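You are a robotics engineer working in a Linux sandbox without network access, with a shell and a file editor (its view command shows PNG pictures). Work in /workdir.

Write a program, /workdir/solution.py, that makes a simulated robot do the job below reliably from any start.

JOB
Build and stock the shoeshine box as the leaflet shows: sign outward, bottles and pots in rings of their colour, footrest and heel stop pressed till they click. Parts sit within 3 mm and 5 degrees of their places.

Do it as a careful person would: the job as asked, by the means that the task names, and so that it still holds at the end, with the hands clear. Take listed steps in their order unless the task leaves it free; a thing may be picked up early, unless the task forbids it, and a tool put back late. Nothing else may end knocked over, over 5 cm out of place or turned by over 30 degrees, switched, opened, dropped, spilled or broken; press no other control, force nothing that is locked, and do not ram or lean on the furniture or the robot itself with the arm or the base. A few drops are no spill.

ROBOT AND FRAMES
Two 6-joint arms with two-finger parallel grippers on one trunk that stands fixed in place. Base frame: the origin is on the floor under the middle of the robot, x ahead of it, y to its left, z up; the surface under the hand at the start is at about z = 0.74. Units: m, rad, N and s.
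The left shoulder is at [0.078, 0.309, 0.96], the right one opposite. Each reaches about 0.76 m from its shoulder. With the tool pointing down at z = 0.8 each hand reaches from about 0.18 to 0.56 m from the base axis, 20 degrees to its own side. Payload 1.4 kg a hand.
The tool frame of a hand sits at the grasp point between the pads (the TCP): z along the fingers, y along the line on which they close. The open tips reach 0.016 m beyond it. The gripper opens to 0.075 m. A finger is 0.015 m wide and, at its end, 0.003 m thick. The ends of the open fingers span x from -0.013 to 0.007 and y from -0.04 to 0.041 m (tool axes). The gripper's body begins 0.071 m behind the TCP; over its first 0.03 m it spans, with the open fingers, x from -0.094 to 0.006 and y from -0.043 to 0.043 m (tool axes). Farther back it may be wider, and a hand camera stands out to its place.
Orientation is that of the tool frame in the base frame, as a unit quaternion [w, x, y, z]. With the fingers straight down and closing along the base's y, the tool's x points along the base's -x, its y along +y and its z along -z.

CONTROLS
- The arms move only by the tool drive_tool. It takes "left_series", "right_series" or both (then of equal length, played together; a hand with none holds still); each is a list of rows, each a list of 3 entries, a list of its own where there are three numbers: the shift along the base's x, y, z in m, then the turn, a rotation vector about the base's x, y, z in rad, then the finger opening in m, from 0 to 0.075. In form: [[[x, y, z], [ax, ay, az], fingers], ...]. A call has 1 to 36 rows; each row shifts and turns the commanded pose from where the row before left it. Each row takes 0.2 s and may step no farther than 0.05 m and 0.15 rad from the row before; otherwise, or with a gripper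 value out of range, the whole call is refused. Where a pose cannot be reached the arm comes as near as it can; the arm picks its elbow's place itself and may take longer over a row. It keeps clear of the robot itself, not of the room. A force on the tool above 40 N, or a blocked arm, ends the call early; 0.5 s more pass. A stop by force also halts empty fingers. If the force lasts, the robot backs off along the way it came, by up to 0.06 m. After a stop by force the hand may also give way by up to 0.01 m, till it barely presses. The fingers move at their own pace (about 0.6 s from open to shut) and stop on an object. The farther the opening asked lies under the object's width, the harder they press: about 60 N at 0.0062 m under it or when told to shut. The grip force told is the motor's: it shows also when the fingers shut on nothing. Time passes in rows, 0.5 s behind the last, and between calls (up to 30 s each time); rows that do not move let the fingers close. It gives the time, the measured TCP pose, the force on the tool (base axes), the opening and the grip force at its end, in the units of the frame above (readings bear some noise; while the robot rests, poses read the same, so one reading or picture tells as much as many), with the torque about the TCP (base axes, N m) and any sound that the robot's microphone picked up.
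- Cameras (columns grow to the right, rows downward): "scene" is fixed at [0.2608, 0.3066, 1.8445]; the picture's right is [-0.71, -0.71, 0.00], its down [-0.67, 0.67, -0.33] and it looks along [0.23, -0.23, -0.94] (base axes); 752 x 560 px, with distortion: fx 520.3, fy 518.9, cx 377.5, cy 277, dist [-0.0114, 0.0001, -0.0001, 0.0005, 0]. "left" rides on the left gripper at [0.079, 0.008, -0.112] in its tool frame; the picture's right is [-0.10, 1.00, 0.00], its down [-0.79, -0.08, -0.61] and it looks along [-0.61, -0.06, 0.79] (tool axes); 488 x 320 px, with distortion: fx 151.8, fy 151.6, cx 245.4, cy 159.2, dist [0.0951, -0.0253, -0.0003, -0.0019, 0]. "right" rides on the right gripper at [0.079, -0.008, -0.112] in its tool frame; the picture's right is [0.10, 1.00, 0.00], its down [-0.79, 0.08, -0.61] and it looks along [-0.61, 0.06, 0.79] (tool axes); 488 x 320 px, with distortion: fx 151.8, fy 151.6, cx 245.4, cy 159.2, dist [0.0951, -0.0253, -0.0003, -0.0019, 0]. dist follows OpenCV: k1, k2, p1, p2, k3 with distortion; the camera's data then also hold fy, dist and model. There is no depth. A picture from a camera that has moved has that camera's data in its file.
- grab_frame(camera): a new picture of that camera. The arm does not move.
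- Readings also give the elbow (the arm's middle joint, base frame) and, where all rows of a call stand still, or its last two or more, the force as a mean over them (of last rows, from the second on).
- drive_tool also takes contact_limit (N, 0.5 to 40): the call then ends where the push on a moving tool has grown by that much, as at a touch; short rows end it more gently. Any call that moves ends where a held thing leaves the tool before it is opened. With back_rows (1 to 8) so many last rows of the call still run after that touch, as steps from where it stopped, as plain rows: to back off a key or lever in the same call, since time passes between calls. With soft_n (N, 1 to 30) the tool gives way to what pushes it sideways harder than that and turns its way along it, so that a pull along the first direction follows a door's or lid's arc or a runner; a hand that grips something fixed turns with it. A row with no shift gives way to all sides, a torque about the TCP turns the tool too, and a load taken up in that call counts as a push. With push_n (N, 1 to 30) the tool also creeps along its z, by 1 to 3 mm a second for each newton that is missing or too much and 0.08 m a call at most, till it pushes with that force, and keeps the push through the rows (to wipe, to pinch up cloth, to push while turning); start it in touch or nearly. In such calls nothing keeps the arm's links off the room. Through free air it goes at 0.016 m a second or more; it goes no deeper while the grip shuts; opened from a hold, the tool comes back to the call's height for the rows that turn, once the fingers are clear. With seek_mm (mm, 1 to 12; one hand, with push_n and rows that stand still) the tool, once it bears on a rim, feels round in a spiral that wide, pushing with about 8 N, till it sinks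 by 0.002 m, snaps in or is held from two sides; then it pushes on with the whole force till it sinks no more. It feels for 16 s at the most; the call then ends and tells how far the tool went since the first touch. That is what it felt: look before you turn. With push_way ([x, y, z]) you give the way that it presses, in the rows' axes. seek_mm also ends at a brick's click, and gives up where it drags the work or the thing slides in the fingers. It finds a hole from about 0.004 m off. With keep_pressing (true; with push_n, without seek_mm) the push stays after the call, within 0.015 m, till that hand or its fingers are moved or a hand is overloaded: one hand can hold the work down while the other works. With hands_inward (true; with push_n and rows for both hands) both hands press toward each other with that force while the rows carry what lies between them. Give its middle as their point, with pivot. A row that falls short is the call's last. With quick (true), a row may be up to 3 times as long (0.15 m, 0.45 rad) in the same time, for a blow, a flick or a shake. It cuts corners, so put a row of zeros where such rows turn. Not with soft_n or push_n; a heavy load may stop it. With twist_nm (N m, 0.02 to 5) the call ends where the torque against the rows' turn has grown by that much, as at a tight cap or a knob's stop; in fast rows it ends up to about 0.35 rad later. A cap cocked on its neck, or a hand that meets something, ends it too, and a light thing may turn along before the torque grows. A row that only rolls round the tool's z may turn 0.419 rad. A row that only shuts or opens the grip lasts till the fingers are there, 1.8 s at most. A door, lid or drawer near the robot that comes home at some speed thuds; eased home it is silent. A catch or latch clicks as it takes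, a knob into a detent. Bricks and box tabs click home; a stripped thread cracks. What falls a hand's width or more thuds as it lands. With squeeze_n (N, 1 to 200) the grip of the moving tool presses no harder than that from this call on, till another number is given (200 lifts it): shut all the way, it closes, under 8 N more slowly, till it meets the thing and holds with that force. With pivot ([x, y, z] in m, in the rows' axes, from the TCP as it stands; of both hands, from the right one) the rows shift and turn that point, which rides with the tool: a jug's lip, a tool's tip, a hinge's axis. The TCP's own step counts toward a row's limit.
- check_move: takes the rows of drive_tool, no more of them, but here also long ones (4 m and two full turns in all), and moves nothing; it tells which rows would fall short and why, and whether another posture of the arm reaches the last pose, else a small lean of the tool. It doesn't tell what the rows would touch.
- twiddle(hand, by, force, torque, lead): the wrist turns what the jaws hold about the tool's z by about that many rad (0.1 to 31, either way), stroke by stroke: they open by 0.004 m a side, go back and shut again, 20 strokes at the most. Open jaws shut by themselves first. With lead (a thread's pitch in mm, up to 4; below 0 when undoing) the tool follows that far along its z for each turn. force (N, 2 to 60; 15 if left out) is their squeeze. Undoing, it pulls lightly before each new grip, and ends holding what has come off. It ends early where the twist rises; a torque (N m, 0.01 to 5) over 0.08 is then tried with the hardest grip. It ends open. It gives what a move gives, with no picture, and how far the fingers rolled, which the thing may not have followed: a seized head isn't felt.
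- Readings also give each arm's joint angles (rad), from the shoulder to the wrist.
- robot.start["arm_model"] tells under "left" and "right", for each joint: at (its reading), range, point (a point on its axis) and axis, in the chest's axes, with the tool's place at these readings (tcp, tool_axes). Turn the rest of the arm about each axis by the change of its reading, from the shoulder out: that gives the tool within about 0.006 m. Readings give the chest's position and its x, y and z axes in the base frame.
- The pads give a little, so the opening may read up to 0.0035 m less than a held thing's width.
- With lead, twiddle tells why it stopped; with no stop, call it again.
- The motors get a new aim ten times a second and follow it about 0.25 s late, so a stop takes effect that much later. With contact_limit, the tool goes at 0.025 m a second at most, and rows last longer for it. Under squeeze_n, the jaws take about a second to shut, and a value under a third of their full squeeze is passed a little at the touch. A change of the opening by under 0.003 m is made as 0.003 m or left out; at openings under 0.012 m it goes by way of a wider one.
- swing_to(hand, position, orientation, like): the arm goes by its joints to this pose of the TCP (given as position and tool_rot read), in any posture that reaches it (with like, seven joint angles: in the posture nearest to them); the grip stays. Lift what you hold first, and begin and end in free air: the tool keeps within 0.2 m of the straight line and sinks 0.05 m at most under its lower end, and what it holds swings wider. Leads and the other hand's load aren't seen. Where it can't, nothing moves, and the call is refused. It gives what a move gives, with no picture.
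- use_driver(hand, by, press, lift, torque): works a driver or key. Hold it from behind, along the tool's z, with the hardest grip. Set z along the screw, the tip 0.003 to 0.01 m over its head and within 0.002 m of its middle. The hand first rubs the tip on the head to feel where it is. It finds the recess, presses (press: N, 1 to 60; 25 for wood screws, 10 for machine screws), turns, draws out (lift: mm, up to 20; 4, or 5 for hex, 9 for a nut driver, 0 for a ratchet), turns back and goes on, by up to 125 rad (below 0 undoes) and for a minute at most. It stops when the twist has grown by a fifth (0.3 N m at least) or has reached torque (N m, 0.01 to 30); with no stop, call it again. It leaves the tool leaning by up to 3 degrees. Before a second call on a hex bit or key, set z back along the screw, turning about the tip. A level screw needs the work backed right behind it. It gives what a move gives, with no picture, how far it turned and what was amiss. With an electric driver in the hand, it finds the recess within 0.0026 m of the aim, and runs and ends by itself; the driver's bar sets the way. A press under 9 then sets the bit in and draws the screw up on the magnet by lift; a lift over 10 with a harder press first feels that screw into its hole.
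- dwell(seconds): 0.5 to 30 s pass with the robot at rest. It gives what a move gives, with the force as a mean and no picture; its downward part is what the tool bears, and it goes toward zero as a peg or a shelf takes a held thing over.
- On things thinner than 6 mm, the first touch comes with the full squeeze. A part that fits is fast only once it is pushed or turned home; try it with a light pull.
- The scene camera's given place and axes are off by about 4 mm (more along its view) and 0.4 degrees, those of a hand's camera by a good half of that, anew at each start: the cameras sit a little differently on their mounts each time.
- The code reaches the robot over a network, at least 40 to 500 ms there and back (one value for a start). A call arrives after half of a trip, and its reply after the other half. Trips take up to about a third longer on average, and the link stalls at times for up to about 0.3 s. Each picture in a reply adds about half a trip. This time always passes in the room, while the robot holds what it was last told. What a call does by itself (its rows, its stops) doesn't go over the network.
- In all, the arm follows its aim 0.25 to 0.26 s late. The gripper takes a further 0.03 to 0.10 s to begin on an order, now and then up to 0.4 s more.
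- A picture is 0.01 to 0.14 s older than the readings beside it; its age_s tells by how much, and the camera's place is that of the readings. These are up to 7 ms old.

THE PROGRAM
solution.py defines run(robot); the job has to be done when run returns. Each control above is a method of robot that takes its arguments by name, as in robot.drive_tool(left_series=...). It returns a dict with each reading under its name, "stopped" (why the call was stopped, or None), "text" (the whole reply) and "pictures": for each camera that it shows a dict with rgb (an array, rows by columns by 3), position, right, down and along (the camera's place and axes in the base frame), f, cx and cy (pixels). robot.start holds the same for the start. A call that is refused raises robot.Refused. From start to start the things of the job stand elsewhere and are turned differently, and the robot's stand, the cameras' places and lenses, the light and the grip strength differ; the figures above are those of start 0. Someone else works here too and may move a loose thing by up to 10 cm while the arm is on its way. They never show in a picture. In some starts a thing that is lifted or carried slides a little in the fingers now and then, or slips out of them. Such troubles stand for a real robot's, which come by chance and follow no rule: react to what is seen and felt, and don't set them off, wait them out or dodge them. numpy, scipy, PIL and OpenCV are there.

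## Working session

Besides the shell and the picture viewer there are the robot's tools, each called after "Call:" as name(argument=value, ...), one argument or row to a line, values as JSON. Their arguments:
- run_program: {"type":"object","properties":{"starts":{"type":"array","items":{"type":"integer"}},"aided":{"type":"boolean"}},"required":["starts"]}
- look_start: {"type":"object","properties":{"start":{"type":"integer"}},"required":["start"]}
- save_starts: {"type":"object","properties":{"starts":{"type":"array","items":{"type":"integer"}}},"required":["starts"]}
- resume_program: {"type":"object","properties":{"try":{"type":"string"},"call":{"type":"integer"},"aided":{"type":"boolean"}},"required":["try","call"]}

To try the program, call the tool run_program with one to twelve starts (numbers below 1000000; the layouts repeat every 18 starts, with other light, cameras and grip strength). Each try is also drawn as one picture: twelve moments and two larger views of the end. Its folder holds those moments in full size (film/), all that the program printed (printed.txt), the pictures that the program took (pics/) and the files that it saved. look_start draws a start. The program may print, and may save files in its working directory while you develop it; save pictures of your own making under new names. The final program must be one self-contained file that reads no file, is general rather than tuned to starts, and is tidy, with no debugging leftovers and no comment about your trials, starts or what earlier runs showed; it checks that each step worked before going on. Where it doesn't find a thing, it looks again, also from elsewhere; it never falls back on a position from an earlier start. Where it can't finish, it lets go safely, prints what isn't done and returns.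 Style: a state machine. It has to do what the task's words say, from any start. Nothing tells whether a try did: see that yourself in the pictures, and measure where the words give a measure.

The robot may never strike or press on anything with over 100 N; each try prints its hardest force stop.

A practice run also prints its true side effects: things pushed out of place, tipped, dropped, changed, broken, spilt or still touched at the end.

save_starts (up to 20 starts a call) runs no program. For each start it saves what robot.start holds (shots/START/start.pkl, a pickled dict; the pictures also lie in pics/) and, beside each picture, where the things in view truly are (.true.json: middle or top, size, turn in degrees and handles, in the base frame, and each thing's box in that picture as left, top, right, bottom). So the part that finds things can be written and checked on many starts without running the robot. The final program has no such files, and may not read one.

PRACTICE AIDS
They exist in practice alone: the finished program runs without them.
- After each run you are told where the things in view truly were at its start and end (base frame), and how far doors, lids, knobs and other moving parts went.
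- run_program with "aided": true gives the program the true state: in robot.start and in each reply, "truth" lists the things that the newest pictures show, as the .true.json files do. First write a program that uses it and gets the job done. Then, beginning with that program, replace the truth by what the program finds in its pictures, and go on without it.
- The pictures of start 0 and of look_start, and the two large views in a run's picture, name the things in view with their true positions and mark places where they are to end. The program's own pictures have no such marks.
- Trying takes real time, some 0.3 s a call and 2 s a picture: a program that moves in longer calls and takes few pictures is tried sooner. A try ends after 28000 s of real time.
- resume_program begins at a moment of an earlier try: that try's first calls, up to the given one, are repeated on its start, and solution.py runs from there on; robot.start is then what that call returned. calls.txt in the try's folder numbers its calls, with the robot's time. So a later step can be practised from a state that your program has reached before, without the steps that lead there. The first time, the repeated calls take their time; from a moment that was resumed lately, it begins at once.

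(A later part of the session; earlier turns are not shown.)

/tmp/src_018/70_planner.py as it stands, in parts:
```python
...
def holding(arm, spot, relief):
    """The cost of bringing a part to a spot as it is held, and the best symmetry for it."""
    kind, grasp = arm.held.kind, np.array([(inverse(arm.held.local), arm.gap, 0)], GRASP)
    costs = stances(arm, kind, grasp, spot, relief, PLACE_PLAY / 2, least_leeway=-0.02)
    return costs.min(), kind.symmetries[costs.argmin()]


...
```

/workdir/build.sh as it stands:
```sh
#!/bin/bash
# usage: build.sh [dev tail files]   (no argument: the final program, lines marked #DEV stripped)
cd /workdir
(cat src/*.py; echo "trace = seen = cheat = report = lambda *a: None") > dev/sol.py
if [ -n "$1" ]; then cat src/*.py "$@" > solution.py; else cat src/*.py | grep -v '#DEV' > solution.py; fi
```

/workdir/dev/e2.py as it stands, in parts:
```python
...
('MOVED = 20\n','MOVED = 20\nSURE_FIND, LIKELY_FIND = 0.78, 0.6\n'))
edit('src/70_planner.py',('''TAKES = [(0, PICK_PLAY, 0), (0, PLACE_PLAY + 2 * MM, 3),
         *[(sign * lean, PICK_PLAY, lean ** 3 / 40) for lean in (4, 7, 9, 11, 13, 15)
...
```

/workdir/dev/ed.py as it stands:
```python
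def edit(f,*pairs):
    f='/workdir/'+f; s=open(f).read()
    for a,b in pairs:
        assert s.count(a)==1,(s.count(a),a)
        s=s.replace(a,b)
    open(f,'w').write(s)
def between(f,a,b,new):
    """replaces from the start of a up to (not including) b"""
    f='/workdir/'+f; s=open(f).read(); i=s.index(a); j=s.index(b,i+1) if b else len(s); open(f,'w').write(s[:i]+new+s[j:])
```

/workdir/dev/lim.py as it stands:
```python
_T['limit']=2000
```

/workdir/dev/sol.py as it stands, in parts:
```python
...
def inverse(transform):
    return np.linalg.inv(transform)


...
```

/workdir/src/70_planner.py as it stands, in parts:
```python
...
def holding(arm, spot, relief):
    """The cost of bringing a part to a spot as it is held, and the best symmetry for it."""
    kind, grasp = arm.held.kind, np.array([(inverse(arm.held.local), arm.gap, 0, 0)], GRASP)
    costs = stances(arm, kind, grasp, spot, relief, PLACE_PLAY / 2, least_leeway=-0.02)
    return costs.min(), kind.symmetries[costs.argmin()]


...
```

```bash
cd /workdir; cat src/50_arm.py; cat dev/mock.sh; ls dev
```

```text
# -------------------------------------------------------------------------------- arms

# The joints are swing, shoulder, elbow, wrist pitch, wrist tilt and roll.  With all at zero
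# the upper arm stands upright, the forearm points ahead and the fingers point down.
JOINT_AXES = np.array([EZ, EY, EY, EY, EX, EZ])
LINK_ENDS = np.array([(20, 0, 0), (0, 0, 264), (245, 0, 60), (0, 0, -74), (0, 0, 0),
                      (-44, 0, -166.4)]) * MM
JOINT_LOW = np.array([-2.0, -1.4, -1.0, -3.0, -1.25, -1.99])
JOINT_HIGH = np.array([2.0, 1.9, 1.35, -0.10, 1.25, 1.99])
STIFFNESS = np.array([80.0, 80.0, 80.0, 10.0, 10.0, 10.0])
# How far the command has to lead a joint to beat its friction, and how much more per m of lever.
FRICTION_LEAD = np.array([8.5, 6.0, 8.5, 19.5, 16.5, 15.5]) * 1e-3
LOAD_LEAD = np.array([0, 63, 31, 30, 0, 0]) * 1e-3
LEAD_DOUBT = np.array([1.3, 2.0, 2.5, 3.8, 2.0, 2.0]) * 1e-3
SHOULDER, WRIST = np.eye(6)[1], np.eye(6)[3:5]
# For each joint: zero error, sag, gear error, and a rest that varies with posture.
USUAL_ERRORS = np.outer([0, 1, 0, 0], [0, -1, 0, -4, -6, 0]) * DEG
ERROR_SPREADS = np.array([[2.0] * 6, [0, 1, 1.5, 3, 3, 0], [0.2] * 6, [0.12] * 6]) * DEG
USUAL_LEAN, STAND_DOUBT = turned(EY, -0.8 * DEG), spread((8, 2.5, 2.5), (0.2, 0.4, 0))
FINGERS_DOWN = pose(turn=np.diag([-1.0, 1.0, -1.0]))
FULL_OPENING = 0.075
ROW_TIME, ROW_DIGITS = 0.2, 4


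class Mishap(Exception):
    """Something did not go as planned."""


def cuboid(xs, ys, zs):
    return Solid(grid(xs, ys, zs) * MM)


def drum(radius, start, end):
    start, end = np.array(start, float), np.array(end, float)
    ring = compass(12) @ np.linalg.svd([end - start])[2][::-1] * radius
    return Solid(np.r_[start + ring, end + ring] * MM)


def finger_solids(sign):
    """Slabs between cross sections, each given as (z, least x, thickness)."""
    sections = [(16, -6, 3), (0, -16, 4.5), (-20, -34, 10), (-40, -57, 18), (-56, -95, 25),
                (-68, -97, 26)]
    corners = [np.array([(x, 0, z), (x, sign * thick, z), (-6, sign * thick, z),
                         (6, sign * 0.8 * thick, z), (6, 0, z)]) for z, x, thick in sections]
    return [Solid(np.r_[a, b] * MM) for a, b in zip(corners, corners[1:])]


PALM = [cuboid((-93, 6), (-51, 51), (-78, -67)), cuboid((-93, 0), (-40, 40), (-106, -78)),
        drum(32, (-44, 0, -100), (-44, 0, -197))]


def hand_pose(place, yaw=0.0, pitch=0.0):
    """Fingers down, then pitched away from the hand's camera and swung about the vertical."""
    return pose(place) @ turned(EZ, yaw) @ turned(EY, -pitch) @ FINGERS_DOWN


class Chain:
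    """The kinematics of one arm on its stand."""

    def __init__(self, stand):
        self.stand = stand

    def frames(self, angles):
        """The frames of the six links and of the tool, for any array of postures."""
        angles = np.asarray(angles)
        frames = np.tile(np.eye(4), (*angles.shape[:-1], 7, 1, 1))
        turns = rot((angles[..., None] * JOINT_AXES).reshape(-1, 3)).reshape(*angles.shape, 3, 3)
        turn, place = self.stand.local[:3, :3], self.stand.local[:3, 3]
        for joint, end in enumerate(LINK_ENDS):
            turn = turn @ turns[..., joint, :, :]
            frames[..., joint, :3, :3], frames[..., joint, :3, 3] = turn, place
            place = place + turn @ end
        frames[..., 6, :3, :3], frames[..., 6, :3, 3] = turn @ FINGERS_DOWN[:3, :3], place
        return frames

    def tool(self, angles):
        return self.frames(angles)[..., 6, :, :]

    def rates(self, angles, point):
        """How each joint shifts a point that rides on the tool, and how it turns the tool."""
        frames = self.frames(angles)[..., :6, :, :]
        axes = (frames[..., :3, :3] @ JOINT_AXES[..., None])[..., 0]
        levers = np.asarray(point)[..., None, :] - frames[..., :3, 3]
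        return np.swapaxes(np.concatenate([np.cross(axes, levers), axes], -1), -1, -2)

    def solve(self, poses):
        """The postures for tool poses.  Out of reach, the elbow comes out past its limit."""
        poses = inverse(self.stand.local) @ poses
        turn = poses[..., :3, :3] @ FINGERS_DOWN[:3, :3]
        wrist = poses[..., :3, 3] - turn @ LINK_ENDS[5]
        swing = np.arctan2(wrist[..., 1], wrist[..., 0])
        cos, sin = np.cos(swing)[..., None], np.sin(swing)[..., None]
        ahead = cos * turn[..., 0, :] + sin * turn[..., 1, :]
        aside = cos * turn[..., 1, :] - sin * turn[..., 0, :]
        pitch = np.arctan2(ahead[..., 2], turn[..., 2, 2])
        out = norm(wrist[..., :2]) - LINK_ENDS[0, 0] - LINK_ENDS[3, 2] * np.sin(pitch)
        up = wrist[..., 2] - LINK_ENDS[3, 2] * np.cos(pitch)
        upper, fore = norm(LINK_ENDS[1:3])
        bend = np.arccos(np.clip((out ** 2 + up ** 2 - upper ** 2 - fore ** 2)
                                 / (2 * upper * fore), -1, 1))
        shoulder = np.arctan2(out, up) - np.arctan2(fore * np.sin(bend),
                                                    upper + fore * np.cos(bend))
        elbow = bend - np.arctan2(LINK_ENDS[2, 0], LINK_ENDS[2, 2])
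        return np.stack([swing, shoulder, elbow, pitch - shoulder - elbow,
                         -np.arcsin(np.clip(aside[..., 2], -1, 1)),
                         np.arctan2(aside[..., 0], aside[..., 1])], -1)

    def raised(self, angles, heights):
        """The postures with the tool higher up, pitched as little as reach demands."""
        tools = shifted(self.tool(angles), np.outer(heights, EZ))
        sideways = np.c_[-np.sin(angles[:, 0]), np.cos(angles[:, 0]), np.zeros(len(angles))]
        pitches = np.arange(-40, 71) * DEG
        tools = np.repeat(tools[:, None], len(pitches), axis=1)
        turns = rot((-pitches[:, None] * sideways[:, None]).reshape(-1, 3))
        tools[..., :3, :3] = turns.reshape(len(angles), -1, 3, 3) @ tools[..., :3, :3]
        options = self.solve(tools)
        lacking = np.maximum(0, np.minimum(0.03, self.leeway(angles))[:, None] - 1e-6
                             - self.leeway(options))
        best = options[np.arange(len(angles)), np.argmin(30 * lacking + abs(pitches), axis=1)]
        return np.clip(best, JOINT_LOW, JOINT_HIGH)

    @staticmethod
    def leeway(angles):
        return np.minimum(angles - JOINT_LOW, JOINT_HIGH - angles).min(axis=-1)


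class Limb(Chain):
    """The bulk of one arm."""

    def __init__(self, stand, sign):
        super().__init__(stand)
        self.sign = sign
        self.link_solids = {
            1: [cuboid((-42, 42), (-50, 50), (-45, 305))],
            2: [drum(42, (-30, 0, 20), (275, 0, 65))],
            3: [drum(31, (35, 0, -74), (97, 0, -74)), cuboid((-30, 75), (-32, 32), (-45, 25))]}
        self.camera_mount = [drum(5, (-15, 0, -128), (79, sign * 8, -128)),
                             drum(18, (83, sign * 8 - 15, -127), (83, sign * 8 + 15, -127))]
        self.fingers = {side: finger_solids(side) for side in (-1, 1)}
        skins = {side: skin(solids, 8 * MM) for side, solids in self.fingers.items()}
        skins[0] = skin(PALM + self.camera_mount, 10 * MM)
        self.hand_skin = np.vstack(list(skins.values()))
        self.hand_sides = np.repeat(list(skins), [len(points) for points in skins.values()])
        self.link_skins = {link: skin(self.link_solids[link], 25 * MM) for link in (2, 3)}

    def points(self, angles, gap):
        """Points that cover the hand and the forearm, for each posture."""
        frames = self.frames(angles).astype(np.float32)
        hand = self.hand_skin + np.outer(self.hand_sides * gap / 2, EY)
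        return np.concatenate([apply(frames[..., link, :, :], points.astype(np.float32))
                               for link, points in {6: hand, **self.link_skins}.items()], -2)

    def self_clearance(self, angles):
        """How far the hand's camera stays from the middle lines of its own arm."""
        frames = self.frames(angles)
        camera = apply(frames[..., 6, :, :], self.camera_mount[1].middle[None])
        starts, links = frames[..., 1:3, :3, 3], np.diff(frames[..., 1:4, :3, 3], axis=-2)
        share = np.clip(dot(camera - starts, links) / dot(links, links), 0, 1)
        return norm(camera - starts - links * share[..., None]).min(axis=-1)


class Arm(Limb):
    """Drives one arm and learns how it differs from its readings and its commands."""

    def __init__(self, robot, side, ground):
        sign = 1 if side == "left" else -1
        foot = pose(np.round(robot.start["chest position"], 3) + (0.06, sign * 0.3, 0))
        super().__init__(Node(ground, foot @ USUAL_LEAN, STAND_DOUBT), sign)
        self.as_read = Chain(Node(ground, foot, spread(0, 0)))
        self.robot, self.side, self.belief = robot, side, ground.belief
        self.errors = USUAL_ERRORS.copy()
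        self.slot = self.belief.enrol(self, np.diag(ERROR_SPREADS.ravel() ** 2))
        # For each joint: how the band of commands in which friction holds it is shifted, widened.
        self.band = np.zeros((6, 2))
        self.band_doubt = np.eye(2) * LEAD_DOUBT[:, None, None] ** 2
        self.held = None
        self.clicked = False
        self.reply = robot.start
        self.opening = self.gap
        self.command = self._read_tool()
        self.angles = self.as_read.solve(self.command)
        self.pose = self.command
        self.camera = Node(self, camera_pose(robot.start["pictures"][side]), spread(2.5, 0.25))

    @property
    def gap(self):
        return float(np.clip(self.reply[self.side + "_finger_gap"], 0, FULL_OPENING))

    @property
    def posture(self):
        return self.angles + self._offsets(self.angles + self.errors[0])

    def _read_tool(self):
        w, x, y, z = self.reply[self.side + "_tool_rot"]
        return pose(self.reply[self.side + "_position"],
                    Rotation.from_quat([x, y, z, w]).as_matrix())

    def _levers(self, angles):
        """The gripper's lever arm about each joint."""
        middle = apply(self.tool(angles), np.array([(-0.04, 0, -0.11)]))[..., 0, :]
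        return self.rates(angles, middle)[..., 2, :]

    def _features(self, angles):
        return np.stack(np.broadcast_arrays(1.0, self._levers(angles), angles, 1.0), -2)

    def _offsets(self, angles):
        return (self._features(angles) * self.errors).sum(axis=-2)

    def correct(self, step):
        self.errors += step.reshape(self.errors.shape)
        self.pose = self.tool(self.posture)

    def jacobian(self, point):
        rates = self.rates(self.posture, point)
        own = np.hstack([rates * feature for feature in self._features(self.posture)])
        return self.stand.jacobian(point) + self.belief.rows(self, own)

    def _read_angles(self):
        """The posture that agrees best with the readings of tool, elbow and joints."""
        chain = self.as_read
        angles = chain.solve(self._read_tool())
        elbow, tip = chain.frames(angles)[[2, 6], :3, 3]
        motors = np.delete(self.reply[self.side + "_joint angles"], 2)
        motors = (motors - np.pi / 2 * np.array([0, 0, 1, 1, 1, 0])) * (
            -self.sign, 1, 1, 1, self.sign, self.sign)
        slopes = np.r_[chain.rates(angles, tip),
                       chain.rates(angles, elbow)[:3] * (1, 1, 0, 0, 0, 0), np.eye(6)]
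        misses = np.r_[np.zeros(6), self.reply[self.side + "_elbow"] - elbow, motors - angles]
        weights = np.repeat([8, 1, 4, 1, 1], 3)
        return angles + np.linalg.lstsq(slopes * weights[:, None], misses * weights)[0]

    def note(self, reply):
        """Takes in new readings."""
        self.reply = reply
        angles = self._read_angles()
        keep = np.ones_like(self.errors)
        keep[-1] = np.exp(-norm(angles - self.angles) / 0.6 - 0.03)
        self.angles = angles
        self.belief.loosen(self, np.diag(((1 - keep ** 2) * ERROR_SPREADS ** 2).ravel()),
                           keep.ravel())
        self.correct(self.errors * (keep - 1))

    def bodies(self, with_camera=True):
        frames = self.frames(self.posture)
        return ([(solids, frames[link]) for link, solids in self.link_solids.items()]
                + [(PALM + self.camera_mount * with_camera, self.pose)]
                + [(solids, self.pose @ pose(side * self.gap / 2 * EY))
                   for side, solids in self.fingers.items()])

    def _lead(self, angles, force, point=None):
        """How far the command has to lie ahead of the joints to exert this upward force."""
        point = self.tool(angles)[..., :3, 3] if point is None else point
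        return self.rates(angles, point)[..., 2, :] * force / STIFFNESS

    def _neutral(self, angles):
        """The command under which the joints rest where they are."""
        weight = self.held.kind.weight if self.held else 0.0
        return angles + self.band[:, 0] + self._lead(angles, weight + SHOULDER)

    def _send(self, commands, openings=None):
        """Plays postures as rows, at least one row for each."""
        rows = []
        openings = np.broadcast_to(self.opening if openings is None else openings, len(commands))
        for goal, opening in zip(self.as_read.tool(commands), openings):
            twist = twist_between(self.command, goal)
            count = int(max(norm(twist[:3]) / 0.049, norm(twist[3:]) / 0.148)) + 1
            row = np.round(twist / count, ROW_DIGITS)
            rows += [[*row.reshape(2, 3).tolist(), float(opening)]] * count
            self.command, self.opening = nudged(self.command, count * row), opening
        for first in range(0, len(rows), 36):
            series = {self.side + "_series": rows[first:first + 36]}
            self.note(self.robot.drive_tool(**series))
            self.clicked |= any(word in str(self.reply.get("heard")) for word in ("click", "snap"))
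            if self.reply["stopped"]:
                self.command = self._read_tool()
                raise Mishap(self.reply["stopped"])
            if "out of reach" in self.reply["text"]:
                self._reset_command()
                raise Mishap(f"the {self.side} arm fell short")

    def _reset_command(self):
        """Makes the commanded pose known again, by sending the arm to where it is."""
        self.command = self._read_tool()
        position, orientation, like = (list(self.reply[f"{self.side}_{name}"])
                                       for name in ("position", "tool_rot", "joint angles"))
        self.note(self.robot.swing_to(hand=self.side, position=position, orientation=orientation,
                                      like=like))

    def _jitter(self):
        """The covariance of where the joints stop, around where they were sent."""
        inverse_rates = np.linalg.pinv(self.rates(self.angles, self.pose[:3, 3]), 1e-3)
        return inverse_rates @ spread(0.35, 0.08) @ inverse_rates.T + np.diag(0.8 * LEAD_DOUBT) ** 2

    def _learn_band(self, lag, ways, travel):
        keep = np.exp(-(norm(travel) + 0.1) / np.array([1.0, 12.0]))
        lag = lag + self.band[:, 0] * (1 - keep[0])
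        self.band *= keep
        self.band_doubt *= np.outer(keep, keep)
        self.band_doubt += np.diag(1 - keep ** 2) * LEAD_DOUBT[:, None, None] ** 2
        jitter = np.diag(self._jitter())
        lag = lag + 0.7 * np.sqrt(jitter) * ways * (ways * travel < 0.3 * ways * (travel + lag))
        slopes = np.c_[abs(ways), ways]
        cross = dot(self.band_doubt, slopes[:, None])
        gain = cross / (dot(cross, slopes) + jitter)[:, None]
        self.band_doubt -= gain[:, :, None] * cross[:, None]
        self.band += gain * np.clip(lag, -0.015, 0.015)[:, None]

    def _drive(self, path, free):
        """Goes through these readings, leading each joint by what its friction takes."""
        start = self.angles
        steps = np.diff(path, axis=0, prepend=[start])
        ways = np.sign(steps) * (abs(steps) > 1e-4)
        leads = ways * (FRICTION_LEAD + LOAD_LEAD * abs(self._levers(path)) + self.band[:, 1])
        rest = self._neutral(path[-1])
        self._send(np.vstack([self._neutral(start) + 0.7 * leads[0], self._neutral(path) + leads,
                              *[rest + leads[-1]] * 3, rest]))
        if free:
            self._learn_band(path[-1] - self.angles, ways[-1], self.angles - start)

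    def follow(self, postures, free=True):
        self._drive(postures - self._offsets(postures), free)

    def step(self, goal, point, weights):
        """A small step toward a true pose, with only those joints that are worth it."""
        rates = weights @ self.rates(self.posture, point)
        error, jitter = rates @ (self.solve(goal) - self.posture), self._jitter()
        options = []
        for used in itertools.product((0, 1), repeat=6):
            part = rates * used
            step = np.linalg.lstsq(part, error)[0]
            cost = norm(error - part @ step) ** 2 + 0.5 * np.trace(part @ jitter @ part.T)
            options.append((cost + 0.15 * sum(used), step))
        return min(options, key=lambda option: option[0])[1]

    def adjust(self, goal, point, weights, free=True):
        step = self.step(goal, point, weights)
        path = np.linspace(self.angles, self.angles + step, int(abs(step).max() / 0.012) + 2)
        if step.any():
            self._drive(path[1:], free)
        return step.any()

    def _shoulder_turn(self, angles, rise, point):
        return SHOULDER * rise / self.rates(angles, apply(self.tool(angles), point)[0])[2, 1]

    def lifted(self, tool, rise, point):
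        """The tool pose from which a nod brings the tool down to the given one."""
        angles = self.solve(tool)
        return self.tool(angles + self._shoulder_turn(angles, rise, point))

    def after_nod(self, point):
        """Turns an error of pose into what is left of it after a nod to the right height."""
        nod = self.rates(self.posture, point)[:, 1]
        result = np.eye(6)
        result[:, 2] = -nod / nod[2]
        return result

    def nod(self, rise, point):
        """Raises or lowers a point on the tool by the shoulder alone, which keeps its aim best."""
        goal = self.angles + self._shoulder_turn(self.posture, rise, point)
        self._drive(np.linspace(self.angles, goal, int(abs(rise) / (5 * MM)) + 2)[1:], False)

    def feel_way(self, early, goal, sways):
        """Goes slowly past one pose to another, swaying ever wider so as to find an opening."""
        share = np.linspace(0, 1, 31)[1:, None]
        early, goal = self.solve(np.array([early, goal]))
        waves = (1 + share) * np.sin(np.pi * share * (5, 7)[:len(sways)])
        self._drive(self.angles + np.sqrt(share) * (early - self.posture) + share * (goal - early)
                    + waves @ sways, False)

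    def strength(self, point):
        """The hardest press through a point that does not wind the wrist up too far."""
        return 0.4 / abs(self._lead(self.posture, 1.0, point)).max()

    def press(self, force, point):
        """Presses down through a point for a moment."""
        forces = np.r_[np.arange(4, force, 4), [force] * 3, np.arange(force, 0, -6), 0]
        self._send(self._neutral(self.angles)
                   + np.outer(-forces, self._lead(self.posture, 1.0, point)))

    def line(self, goal, speed):
        """The postures along a straight way to a true tool pose, one for each row."""
        twist = twist_between(self.pose, goal)
        count = int(max(norm(twist[:3]), 0.15 * norm(twist[3:])) / (0.2 * speed)) + 1
        return self.solve(np.array([nudged(self.pose, twist * (i + 1) / count)
                                    for i in range(count)]))

    def set_fingers(self, opening, rows=1):
        openings = np.linspace(self.gap, opening, rows + 1)[1:]
        self._send([self._neutral(self.angles)] * rows, openings)

    def holds(self, width):
        return 0.75 * width - 2.5 * MM < self.gap < width + 5 * MM
export OMP_NUM_THREADS=1 OPENBLAS_NUM_THREADS=1; cd /workdir; ./build.sh dev/rec.py dev/lim.py; cd dev; (python p1.py $(seq 0 8) > /tmp/a.txt 2>&1 &  python p1.py $(seq 9 17) > /tmp/b.txt 2>&1; wait); cat /tmp/a.txt /tmp/b.txt
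a1.py
a2.py
a3.py
a4.py
a5.py
at.py
c0.py
cal.pkl
cal0.py
cal1.py
cal2.py
cal3.py
cams.py
col.py
collect.py
dims.py
drift.py
drift2.py
e2.py
e3.py
e4.py
e5.py
e6.py
e7.py
ed.py
ev.py
f0.py
fin.py
g1.py
g2.py
ih.py
ik.pkl
jm.py
k0.py
lag.pkl
lag.py
lagp.py
lagq.py
lagr.py
lim.py
lim2.py
lo.py
mkw.py
mock.sh
oor.py
ov.py
p1.py
p2.py
rec.py
resync.py
rv.py
sm.py
sol.py
t.sh
t1.py
t2.py
t3.py
t4.py
t5.py
t6.py
t7.py
tr.py
u.py
v1.py
v2.py
w1.py
w2.py
w3.py
w4.py
w5.py
w6.py
worlds
```

```bash
cd /workdir; cat src/80_pilot.py; cat dev/rec.py | head -80; cat dev/fin.py
```

```text
# ------------------------------------------------------------------------------ moving

TRAVEL_SPEED, RISING_SPEED, SINKING_SPEED = 0.2, 0.09, 0.06
HEADROOM = 16 * MM
ARMS_APART = 30 * MM
TUCKED_UP = np.array([0, -0.3, -0.2, -1.1, 0, 0])
# Postures as (swing toward the other arm in degrees, reach, pitch in degrees).
PARKED = {"left": (-35, 0.22, 5), "right": (0, 0.22, 5)}
LOOKOUTS = {"right": [(55, 0.39, 8), (30, 0.25, 0), (15, 0.46, 15), (0, 0.39, 6)],
            "left": [(-10, 0.27, 0), (-10, 0.43, 10), (30, 0.46, 15), (38, 0.33, 0)]}


def high_posture(arm, swing, reach, pitch):
    swing = -arm.sign * swing * DEG
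    place = arm.stand.local[:3, 3] + (reach * np.cos(swing), reach * np.sin(swing), 0.02)
    return np.clip(arm.solve(hand_pose(place, swing, pitch * DEG)), JOINT_LOW, JOINT_HIGH)


def paced(arm, postures, speed):
    """The way through these postures, resampled to one posture for each row."""
    steps = np.maximum(norm(np.diff(arm.tool(postures)[:, :3, 3], axis=0)) / (ROW_TIME * speed),
                       norm(np.diff(postures, axis=0)) / 0.14)
    way = np.r_[0, np.cumsum(steps)]
    rows = np.linspace(0, way[-1], int(np.ceil(way[-1] - 1e-3)) + 1)[1:]
    return np.transpose([np.interp(rows, way, angles) for angles in postures.T])


class Pilot:
    """Takes the arms from posture to posture, clear of the things and of each other."""

    def __init__(self, world):
        self.world = world

    def other(self, arm):
        return self.world.arms[arm is self.world.arms[0]]

    @staticmethod
    def _cloud(arm, postures):
        points = arm.points(postures, arm.gap)
        if arm.held:
            load = apply(arm.tool(postures) @ arm.held.local, arm.held.shape.skin)
            points = np.concatenate([points, load], -2)
        return points

    def meets_other(self, arm, postures, bay=None):
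        """For each posture, whether it comes too close to the other arm, as it is or in a bay."""
        other = self.other(arm)
        tree = KDTree(self._cloud(other, other.posture if bay is None else bay).reshape(-1, 3)[::3])
        distances = tree.query(self._cloud(arm, postures)[:, ::5],
                               distance_upper_bound=ARMS_APART)[0]
        return np.isfinite(distances).any(axis=1)

    def _lifts(self, arm, line, relief, level):
        """How far each posture has to be raised to pass over the obstacles, or None."""
        lifts = np.zeros(len(line))
        for _ in range(5):
            raised = arm.raised(line, lifts)
            lacking = relief.depth(self._cloud(arm, raised), level).max(axis=1) + HEADROOM
            if lacking.max() < 3 * MM:
                return lifts if arm.self_clearance(raised[1:-1]).min() > 0.075 else None
            lifts = maximum_filter1d(np.clip(lifts + np.maximum(lacking, 0), 0, 0.3), 3)
            lifts = np.minimum(np.maximum.accumulate(lifts),
                               np.maximum.accumulate(lifts[::-1])[::-1])
        return None

    def _routes(self, arm, goal, relief):
        """Yields the rows of ways straight up, across and straight down to a posture."""
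        start = np.clip(arm.posture, JOINT_LOW, JOINT_HIGH)
        middle = (start + goal) / 2
        vias = (middle, np.r_[start[0], goal[1:]], np.r_[goal[0], start[1:]],
                np.r_[high_posture(arm, 15, 0.33, 10)[:5], middle[5]])
        for level, via in itertools.product((5, 4, 3, 2), vias):
            line = paced(arm, np.array([start, via, goal]), TRAVEL_SPEED / 2)
            line = np.vstack([start, start, line, goal])
            lifts = self._lifts(arm, line, relief, level)
            if lifts is not None:
                up, down = (arm.raised(np.tile(end, (12, 1)), np.linspace(0, lift, 12))
                            for end, lift in ((start, lifts[0]), (goal, lifts[-1])))
                yield np.vstack([start, paced(arm, up, RISING_SPEED),
                                 paced(arm, arm.raised(line, lifts), TRAVEL_SPEED),
                                 paced(arm, down[::-1], SINKING_SPEED)])

    def _route(self, arm, goal, relief, choices):
        """Of the first few ways, the one that meets the other arm least, or None."""
        return min(itertools.islice(self._routes(arm, goal, relief), choices), default=None,
                   key=lambda path: self.meets_other(arm, path).sum())

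    def make_room(self, arm, postures):
        other = self.other(arm)
        bays = (other.posture, high_posture(other, *PARKED[other.side]))
        self._withdraw(other, next((bay for bay in bays
                                    if not self.meets_other(arm, postures, bay).any()), TUCKED_UP))

    def travel(self, arm, goal, insist=True):
        path = self._route(arm, goal, Relief(self.world, arm.held), 1 if insist else 3)
        if path is None:
            raise Mishap(f"there is no free way for the {arm.side} arm")
        if insist:
            self.make_room(arm, path)
        arm.follow(path)

    def _withdraw(self, arm, bay):
        if norm(bay - arm.posture) > 0.1:
            self.travel(arm, bay, insist=False)

    def park(self, arm):
        self._withdraw(arm, high_posture(arm, *PARKED[arm.side]))

    def glide(self, arm, goal, speed=SINKING_SPEED, free=True):
        """Goes straight to a tool pose nearby."""
        path = np.clip(arm.line(goal, speed), JOINT_LOW, JOINT_HIGH)
        self.make_room(arm, path[-1:])
        arm.follow(path, free)

    def let_down(self, arm):
        """Lowers what the arm holds onto whatever lies under it, and opens the fingers."""
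        relief = Relief(self.world, arm.held)
        drop = min(relief.depth(self._cloud(arm, arm.posture), 0).max(), 0)
        self.glide(arm, shifted(arm.pose, drop * EZ), free=False)
        arm.set_fingers(widest_opening(arm, relief), rows=3)

    def look_around(self, arm, shift=0):
        """Yields views of the table from high up, swung by shift degrees."""
        for swing, reach, pitch in LOOKOUTS[arm.side]:
            self.travel(arm, high_posture(arm, swing + shift, reach, pitch))
            yield self.world.look(arm)
        self.park(arm)
        yield self.world.look(arm)

    def _vantages(self, arm, target, worth, relief):
        """Free postures whose camera points at the target, the most promising first."""
        aims = grid(np.arange(-180, 180, 15), np.arange(-10, 61, 10), (-35, 0, 35), (4, 18),
                    (0.15, 0.19, 0.24, 0.3, 0.38))
        yaw, pitch, aside, ahead = aims[:, :4].T * DEG
        tools = np.tile(np.eye(4), (len(aims), 1, 1))
        tools[:, :3, :3] = rot(np.outer(yaw, EZ)) @ rot(np.outer(-pitch, EY)) @ FINGERS_DOWN[:3, :3]
        rays = unit(np.c_[-np.tan(ahead), np.tan(aside), np.ones(len(aims))]) * aims[:, 4:]
        tools[:, :3, 3] = target - apply(tools, (arm.camera.local[:3, 3] + rays)[:, None])[:, 0]
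        postures = arm.solve(tools)
        eyes = (tools @ arm.camera.local)[:, :3, 3]
        value = (worth(eyes) * (arm.leeway(postures) > 0.08) * (arm.self_clearance(postures) > 0.09)
                 / (1 + 0.06 * norm(postures - arm.posture) + 0.1 * abs(aside)))
        order = np.argsort(-value)[:np.count_nonzero(value > 0)]
        other = self.other(arm)
        bay = other.raised(np.tile(other.posture, (5, 1)), np.arange(-40, 121, 40) * MM)
        for first in range(0, len(order), 400):
            best = order[first:first + 400]
            depth = relief.depth(arm.points(postures[best], arm.gap)).max(axis=1)
            best = best[(depth < -HEADROOM) & ~self.meets_other(arm, postures[best], bay)]
            yield from zip(value[best], eyes[best], postures[best])

    def watch(self, arms, thing, points, worth):
        """Brings one of the arms to where its camera sees these points of a thing best."""
        relief, points = Relief(self.world), apply(thing.pose, points)
        options = []
        for arm in arms:
            bodies = self.world.bodies() + self.other(arm).bodies()
            vantages = self._vantages(arm, points.mean(axis=0), worth, relief)
            for value, eye, posture in itertools.islice(vantages, 80):
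                seen = in_sight(eye, points + 4 * MM * unit(eye - points), bodies, 0)
                options.append((value * seen.mean(), arm, posture))
        for value, arm, posture in sorted(options, key=lambda option: -option[0])[:12]:
            path = self._route(arm, posture, relief, 3)
            if value > 0 and path is not None and not self.meets_other(arm, path)[2:].any():
                trace("watch", arm.side, thing.name, posture, value) #DEV
                arm.follow(path)
                return self.world.look(arm)
        return None


# ---- dev wrapper
import pickle as _pickle, time as _time, traceback as _tb
_real_run = run
_T = {}
def _fmt(a):
    if isinstance(a, (float, np.floating)): return '%.2f' % a
    if isinstance(a, (np.ndarray, list)) and len(a) and not isinstance(a[0], str): return '[' + ' '.join('%.*f' % (1 if abs(np.asarray(a, float)).max() > 1.5 else 2, x) for x in np.ravel(a)) + ']'
    return str(a)
def trace(*a):
    r = _T['r']; r.put(('trace', {}, dict(n=r.n, a=a[:3]))) if a[0] == '==' else 0; _T['f'].write('%d %.0fs ' % (r.n, r.t) + ' '.join(_fmt(x) for x in a) + '\n'); _T['f'].flush()
_TN = {'box frame': 'frame', 'well deck': 'deck', 'buffing brush': 'brush', 'round dauber': 'dauber'}
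def _true(th):
    c = [t for t in _T['r'].truth if th.name.startswith(_TN.get(t['name'], t['name'].replace(' dye', '').replace(' cream', '')))]
    t = min(c, key=lambda t: norm(t['centre'] - th.middle), default=None)
    return t if t and norm(t['centre'] - th.middle) < 0.03 else None
def report(job):
    g = job.things[job.step.guide if job.hop.final else 'frame']; a, b = _true(job.thing), _true(g)
    sd = np.sqrt(np.diag(job.world.belief.doubt(job.thing.against(g))))[:3] / MM
    f = job.world.views[-1].fits.get(job.thing)
    o = 'sd' + _fmt(sd) + (' fit %.2f' % f.support if f else ' nofit')
    if a and b: o += ' err' + _fmt((job.thing.middle - g.middle - a['centre'] + b['centre']) / MM + 1e-9) + ' tilt %s' % a['tilt']
    return o
def cheat(job):
    t = _true(job.frame)
    if t and job.frame.pose[:2, 0] @ [np.cos(t['yaw'] * DEG), np.sin(t['yaw'] * DEG)] < 0:
        trace('CHEAT flip'); job.world.turn_round(job.frame)
def seen(world, view, arm):
    _T['r'].put(('belief', {}, dict(n=_T['r'].n, cam=view.pose, side=arm and arm.side, things={t.name: t.pose for t in world.known()}, table=world.table, stands=[a.stand.local for a in world.arms],
        arms=[(a.posture, a.gap, a.camera.local, a.errors.copy(), a.band.copy()) for a in world.arms],
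        fits={t.name: (f.pose, f.support, f.fill, f.shown, f.moved) for t, f in view.fits.items() if f})))
    bad = ['%s %s%.2f/%.2f/%.2f' % (t.name, 'moved ' * int(f.moved), f.support, f.fill, f.shown) for t, f in view.fits.items() if f and (f.moved or not f.good and (f.shown > .5 or t.parent in world.arms))]
    if bad: trace('   view', arm and arm.side, ', '.join(bad))
def _enc(a): return ('#arm', a.side) if isinstance(a, Arm) else ('#thing', a.name) if isinstance(a, Thing) else ('#ground', 0) if isinstance(a, Ground) else a
def _wrap(name):
    f = getattr(World, name)
    def g(self, *a, **kw):
        top = not _T.get('depth'); _T['depth'] = _T.get('depth', 0) + 1
        if top: _T['r'].put(('op', {}, dict(name=name, args=[_enc(x) for x in a], kw={k: _enc(x) for k, x in kw.items()})))
        try: return f(self, *a, **kw)
        finally: _T['depth'] -= 1
    setattr(World, name, g)
for _n in 'forget look confirm find_again find_all take leave lose turn_round pin write_off'.split():
    if hasattr(World, _n): _wrap(_n)
class _Rec:
    def __init__(s, robot):
        s._r = robot; s.Refused = robot.Refused; s.start = robot.start; s.truth = robot.start.get('truth', []); s.t = 0
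        s.f = open('log.pkl', 'wb'); s.n = 0; s.put(('start', {}, robot.start))
    def put(s, e):
        if e[0] == 'grab_frame': e = (e[0], e[1], {**e[2], 'n': s.n, 'pictures': {k: {**p, 'rgb': None} for k, p in e[2]['pictures'].items()}})
        _pickle.dump(e, s.f); s.f.flush()
    def __getattr__(s, name):
        def call(**kw):
            r = getattr(s._r, name)(**kw); s.n += 1; s.put((name, kw, r)); s.t = r.get('time_s', s.t)
            if name == 'grab_frame': s.truth = r.get('truth', [])
            else:
                x = [l for l in r['text'].split('\n') if l.strip() and not l.startswith(('left_', 'right_', 'chest', 'time_s', 'left joints', 'right joints', 'stops so far'))]
                if x: trace('   text', ' / '.join(x)[:200])
            if s.t > _T.get('limit', 2500): raise SystemError('dev time limit')
            return r
        return call
def run(robot):
    r = _T['r'] = _Rec(robot); _T['f'] = open('trace.txt', 'w'); t = _time.time(); c = _time.process_time()
    try: _real_run(r)
    except Exception: print('limit' if r.t > _T['limit'] else _tb.format_exc()[-700:])
    print('calls', r.n, 'real %.0f cpu %.0f' % (_time.time() - t, _time.process_time() - c))
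# last true pose of each part against its seat (aided runs); prints those over 1.9 mm or 2 degrees
from u import *; import sol as S, glob
for run in [r.split('/')[-1] for a in sys.argv[1:] for r in sorted(glob.glob(f'/workdir/runs/{a}_*'))]:
    L=rlog(run); T=[e.get('truth',[]) for n,kw,e in L if n=='grab_frame']; K=S.catalogue() if 'K' not in dir() else K; res={}
    for i,tr in enumerate(T):
        f=[t for t in tr if t['name']=='box frame']
        if not f: continue
        F=tpose(S,f[0]); P=[t['centre'] for t in tr if t['name']=='pillar' and t['centre'][2]>.83 and np.linalg.norm(np.subtract(t['centre'],f[0]['centre']))<.095]
        for st in S.STEPS:
            G=F@st.seat; m=G[:3,3]+(0,0,K[st.name].shape.corners[:,2].max()/2)+G[:3,0]*.0015*(st.name=='footrest')
            for t in tr:
                if st.name.startswith(tname(t)) and np.linalg.norm(t['centre']-m)<.017:
                    per=360/K[st.name].folds; y=(t['yaw']-f[0]['yaw']-st.yaw+per/2)%per-per/2 if per>20 else 0
                    res[st.name]=(np.round((t['centre']-m)*1e3,1),t['tilt'],y,len(T)-i)
    print(run,len(res),'; '.join('%s %s t%d y%d'%(n,d.tolist(),t,y)+(' old%d'%a)*(a>12) for n,(d,t,y,a) in res.items() if np.linalg.norm(d)>2.3 or t>2 or abs(y)>2))
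```

```bash
cd /workdir/dev; python - <<'E'
from ed import *
edit('src/70_planner.py',("(inverse(arm.held.local), arm.gap, 0)]","(inverse(arm.held.local), arm.gap, 0, 0)]"))
E
cd ..; grep -n "GRASP\b\|\.grasps" src/*.py | grep -v State; ./build.sh dev/rec.py dev/lim.py
```

```text
src/55_kinds.py:6:GRASP = np.dtype([("tool", float, (4, 4)), ("width", float), ("cost", float), ("lean", float)])
src/55_kinds.py:21:        self.grasps = np.array([grasp for grasp in grasps if not PALM[0].holds_any(
src/55_kinds.py:22:            apply(inverse(grasp[0]), shape.skin), 3 * MM)], GRASP)
src/70_planner.py:123:    kind, grasp = arm.held.kind, np.array([(inverse(arm.held.local), arm.gap, 0, 0)], GRASP)
src/70_planner.py:139:        tools = place @ step.seat @ part.kind.symmetries[:, None] @ part.kind.grasps["tool"]
src/70_planner.py:177:    return kind.grasps["cost"] / 2 + np.array(
src/70_planner.py:178:        [stances(arm, kind, kind.grasps, spot, relief, play) for arm in world.arms])
src/70_planner.py:183:                     + np.where(abs(lean) > thing.kind.grasps["lean"], np.inf, cost)
src/70_planner.py:216:    (lean, play, _), (tool, width, *_) = TAKES[take], kind.grasps[grasp]
src/90_job.py:102:        shunned = self.shunned.setdefault(hop.thing, np.zeros((2, len(hop.thing.kind.grasps))))
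```

Call:
run_program(
  starts=[5,16,17],
  aided=true,
)

```text
start 5: the program ran to its end; ended at 112 s after 40 calls; force stops 0; side effects: none; picture: runs/031_start5/film.png
truly, at the start (base frame, m): box frame middle [0.486, 0.185, 0.811], turned -84.0 degrees; sign panel middle [0.555, 0.485, 0.765], turned -90.0 degrees; long panel middle [0.635, 0.485, 0.765], turned -90.0 degrees; end panel middle [0.595, 0.56, 0.765], turned -90.0 degrees; end panel middle [0.595, 0.41, 0.765], turned -90.0 degrees; brown dye bottle middle [0.488, -0.174, 0.787], turned -83.0 degrees; black dye bottle middle [0.629, 0.023, 0.787], turned 47.0 degrees; white dye bottle middle [0.577, 0.007, 0.787], turned 90.0 degrees; round dauber middle [0.379, -0.026, 0.788], turned 107.0 degrees; round dauber middle [0.505, 0.006, 0.788], turned -64.0 degrees; black cream pot middle [0.652, -0.249, 0.777], turned 15.0 degrees; red cream pot middle [0.425, -0.172, 0.777], turned 134.0 degrees; brown cream pot middle [0.419, -0.244, 0.777], turned 156.0 degrees; well deck middle [0.405, 0.485, 0.76], turned -90.0 degrees; buffing brush middle [0.524, -0.109, 0.755], turned -8.0 degrees; pillar middle [0.316, -0.006, 0.775], turned -107.0 degrees
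truly, at the end (base frame, m): box frame middle [0.486, 0.185, 0.811], turned -84.0 degrees; sign panel middle [0.555, 0.485, 0.765], turned -90.0 degrees; long panel middle [0.635, 0.485, 0.765], turned -90.0 degrees; end panel middle [0.595, 0.56, 0.765], turned -90.0 degrees; end panel middle [0.595, 0.41, 0.765], turned -90.0 degrees; brown dye bottle middle [0.488, -0.174, 0.787], turned -83.0 degrees; black dye bottle middle [0.629, 0.023, 0.787], turned 47.0 degrees; white dye bottle middle [0.577, 0.007, 0.787], turned 90.0 degrees; round dauber middle [0.379, -0.026, 0.788], turned 107.0 degrees; round dauber middle [0.505, 0.006, 0.788], turned -64.0 degrees; black cream pot middle [0.652, -0.249, 0.777], turned 15.0 degrees; red cream pot middle [0.425, -0.172, 0.777], turned 134.0 degrees; brown cream pot middle [0.419, -0.244, 0.777], turned 156.0 degrees; well deck middle [0.405, 0.485, 0.76], turned -90.0 degrees; buffing brush middle [0.524, -0.109, 0.755], turned -8.0 degrees; pillar middle [0.316, -0.006, 0.775], turned -107.0 degrees
Not done: sign panel, long panel, end panel 1, end panel 2, deck, red pot, black pot, brown pot, brown bottle, black bottle, white bottle, dauber 1, dauber 2, brush, pillar 1, pillar 2, footrest, heel stop (there is no place to set the heel stop down).
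calls 40 real 146 cpu 51

start 16: the program ran to its end; ended at 1600 s after 709 calls; force stops 0; side effects: none; picture: runs/031_start16/film.png
truly, at the start (base frame, m): box frame middle [0.423, -0.02, 0.811], turned 99.0 degrees; sign panel middle [0.455, 0.285, 0.765], turned -90.0 degrees; long panel middle [0.535, 0.285, 0.765], turned -90.0 degrees; end panel middle [0.495, 0.36, 0.765], turned -90.0 degrees; end panel middle [0.495, 0.21, 0.765], turned -90.0 degrees; brown dye bottle middle [0.267, -0.269, 0.787], turned -2.0 degrees; black dye bottle middle [0.275, -0.366, 0.787], turned -32.0 degrees; white dye bottle middle [0.572, -0.273, 0.787], turned -37.0 degrees; round dauber middle [0.439, -0.32, 0.788], turned -106.0 degrees; round dauber middle [0.667, -0.386, 0.788], turned 156.0 degrees; black cream pot middle [0.388, -0.266, 0.777], turned 7.0 degrees; red cream pot middle [0.422, -0.485, 0.777], turned 64.0 degrees; brown cream pot middle [0.413, -0.405, 0.777], turned -6.0 degrees; well deck middle [0.305, 0.285, 0.76], turned -90.0 degrees; buffing brush middle [0.342, -0.359, 0.755], turned -92.0 degrees; pillar middle [0.453, -0.22, 0.775], turned 177.0 degrees
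truly, at the end (base frame, m): box frame middle [0.423, -0.02, 0.811], turned 99.0 degrees; long panel middle [0.353, -0.03, 0.773], turned -81.0 degrees; end panel middle [0.404, 0.096, 0.773], turned -171.0 degrees; end panel middle [0.44, -0.137, 0.773], turned -171.0 degrees; brown dye bottle middle [0.48, -0.094, 0.799], turned -5.0 degrees; black dye bottle middle [0.472, -0.05, 0.799], turned 88.0 degrees; white dye bottle middle [0.465, -0.004, 0.799], turned 56.0 degrees; round dauber middle [0.458, 0.04, 0.8], turned -80.0 degrees; round dauber middle [0.453, 0.078, 0.8], turned -99.0 degrees; black cream pot middle [0.388, -0.088, 0.789], turned 87.0 degrees; red cream pot middle [0.38, -0.026, 0.789], turned 176.0 degrees; brown cream pot middle [0.37, 0.034, 0.789], turned 59.0 degrees; well deck middle [0.422, -0.02, 0.798], turned 99.0 degrees; buffing brush middle [0.422, -0.021, 0.812], turned 100.0 degrees; pillar middle [0.435, -0.104, 0.837], turned -156.0 degrees; pillar middle [0.409, 0.064, 0.837], turned 169.0 degrees
The box is built and stocked.
calls 709 real 2259 cpu 197

start 17: the program ran to its end; ended at 1437 s after 689 calls; force stops 0; side effects: none; picture: runs/031_start17/film.png
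truly, at the start (base frame, m): box frame middle [0.39, 0.105, 0.811], turned -94.0 degrees; sign panel middle [0.455, 0.435, 0.765], turned -90.0 degrees; long panel middle [0.535, 0.435, 0.765], turned -90.0 degrees; end panel middle [0.495, 0.51, 0.765], turned -90.0 degrees; end panel middle [0.495, 0.36, 0.765], turned -90.0 degrees; brown dye bottle middle [0.303, -0.07, 0.787], turned 20.0 degrees; black dye bottle middle [0.529, -0.132, 0.787], turned -167.0 degrees; white dye bottle middle [0.293, -0.13, 0.787], turned 27.0 degrees; round dauber middle [0.531, 0.069, 0.788], turned 143.0 degrees; round dauber middle [0.362, -0.202, 0.788], turned -18.0 degrees; black cream pot middle [0.612, -0.143, 0.777], turned -87.0 degrees; red cream pot middle [0.557, 0.174, 0.777], turned 69.0 degrees; brown cream pot middle [0.299, -0.216, 0.777], turned -42.0 degrees; well deck middle [0.305, 0.435, 0.76], turned -90.0 degrees; buffing brush middle [0.421, -0.288, 0.755], turned 0.0 degrees; pillar middle [0.424, -0.369, 0.775], turned -145.0 degrees
truly, at the end (base frame, m): box frame middle [0.391, 0.104, 0.811], turned -94.0 degrees; sign panel middle [0.32, 0.11, 0.773], turned -94.0 degrees; end panel middle [0.381, -0.014, 0.773], turned 176.0 degrees; end panel middle [0.399, 0.221, 0.773], turned 176.0 degrees; brown dye bottle middle [0.349, 0.189, 0.799], turned 9.0 degrees; black dye bottle middle [0.347, 0.142, 0.799], turned -87.0 degrees; white dye bottle middle [0.344, 0.097, 0.799], turned 80.0 degrees; round dauber middle [0.336, 0.015, 0.8], turned 88.0 degrees; round dauber middle [0.34, 0.051, 0.8], turned 33.0 degrees; black cream pot middle [0.438, 0.161, 0.789], turned -21.0 degrees; red cream pot middle [0.433, 0.101, 0.789], turned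 49.0 degrees; brown cream pot middle [0.43, 0.039, 0.789], turned -19.0 degrees; well deck middle [0.39, 0.103, 0.798], turned -94.0 degrees; buffing brush middle [0.39, 0.102, 0.812], turned 86.0 degrees; pillar middle [0.384, 0.019, 0.837], turned -70.0 degrees; pillar middle [0.397, 0.188, 0.837], turned 95.0 degrees
The box is built and stocked.
calls 689 real 2089 cpu 241
```

```bash
cd /workdir/dev; export OMP_NUM_THREADS=1 OPENBLAS_NUM_THREADS=1; grep -v found ../runs/031_start5/trace.txt | tail -30 | cut -c1-200; python sm.py -s 031_start16 031_start17; python fin.py 031; cat at.py
```

```text
0 0s == SURVEY None
22 39s survey [] 0.99
22 39s == ORIENT None
22 39s watch left frame [-0.5 0.4 1.0 -2.1 0.4 0.3] 13.97
24 74s label 0.59
24 74s == CHOOSE None
24 74s == PREPARE None
24 74s hop left False 15.19 heel stop [-11.5 0.0 11.4] 120.00
24 74s == APPROACH heel stop
28 94s == GRASP heel stop
29 94s grasp off [2.2 -2.3 3.2] [-0.06 -0.33 -0.39]
31 96s grasp off [1.6 -0.5 2.1] [0.46 -0.31 -0.17]
33 98s grasp off [2.1 -0.7 2.0] [0.48 -0.35 -0.23]
35 100s grasp off [2.1 -0.7 2.0] [0.48 -0.38 -0.34]
36 102s gap 37.10 40.00
37 102s == CARRY heel stop
37 102s carry cost inf
37 102s == SET_ASIDE heel stop
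37 102s == FINISH heel stop
## 031_start16 708 1594s The box is built and stocked. | calls 709 real 2259 cpu 197
121 end panel 2: Lrelay(12,30d) s-1 
594 footrest: R(3,-10d) W aa e6 s3 P14 P22! c1.2/0 
628 heel stop: Rrelay(11,-90d) s1 
648 heel stop: R(2,-40d) W aaaa e8 s1 P14 P22 c1.8/1 
680 heel stop: L(1,30d) s2 P14 P22 P30! c1.2/0 W W FINISH@708
## 031_start17 687 1426s The box is built and stocked. | calls 689 real 2089 cpu 241
24 sign panel: L(1,-10d) W aaa e-5 e13 e-1 e-2 aa e5 e8 s15 s3 s-1 c1.2/0 
180 end panel 1: L(7,10d) W aaa e4 e-1 e-1 aaaa e4 e9 s14 s1 s1 c1.4/0 FIND@243 
458 dauber 2: R(0,10d) aa e9 s24 s3 s-1 c1.0/1 t3 
602 footrest: L(2,10d) W aa e7 s3 P14 P22! c1.6/0 
629 heel stop: Rrelay(11,85d) s3 s2 
647 heel stop: R(1,55d) W aaa e6 s1 P14 P22! c1.1/2 W W FINISH@687
031_start16 15 black bottle [-2.1, -1.6, -0.5] t0 y0
031_start17 17 dauber 1 [-1.3, -2.3, 0.0] t1 y0; dauber 2 [-2.7, -0.4, 0.0] t0 y0; brush [-1.0, -2.0, -1.0] t0 y0
031_start5 0 
# world as believed at a call of a run
from u import *; import sol as S
S.trace=lambda *a: None
def at(run,n,held=None,side=None):
    L=rlog(run); b=[e for k,_,e in L if k=='belief' and e['n']<=n][-1]
    W=S.World(Stub(L[0][2])); W.table=b['table']
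    for m,P in b['things'].items(): t=W.things[m]; t.local=P; t.known=True; t.home=P
    for a,P in zip(W.arms,b.get('stands',[])): a.stand.local=P
    for a,(q,gap,cl,err,band) in zip(W.arms,b['arms']):
        a.errors=err.copy(); a.angles=q-a._offsets(q); a.pose=a.tool(a.posture); a.reply={**a.reply,a.side+'_finger_gap':gap}; a.camera.local=cl
    if held: a=W.arms[side]; W.things[held].attach(a); a.held=W.things[held]
    return W
```

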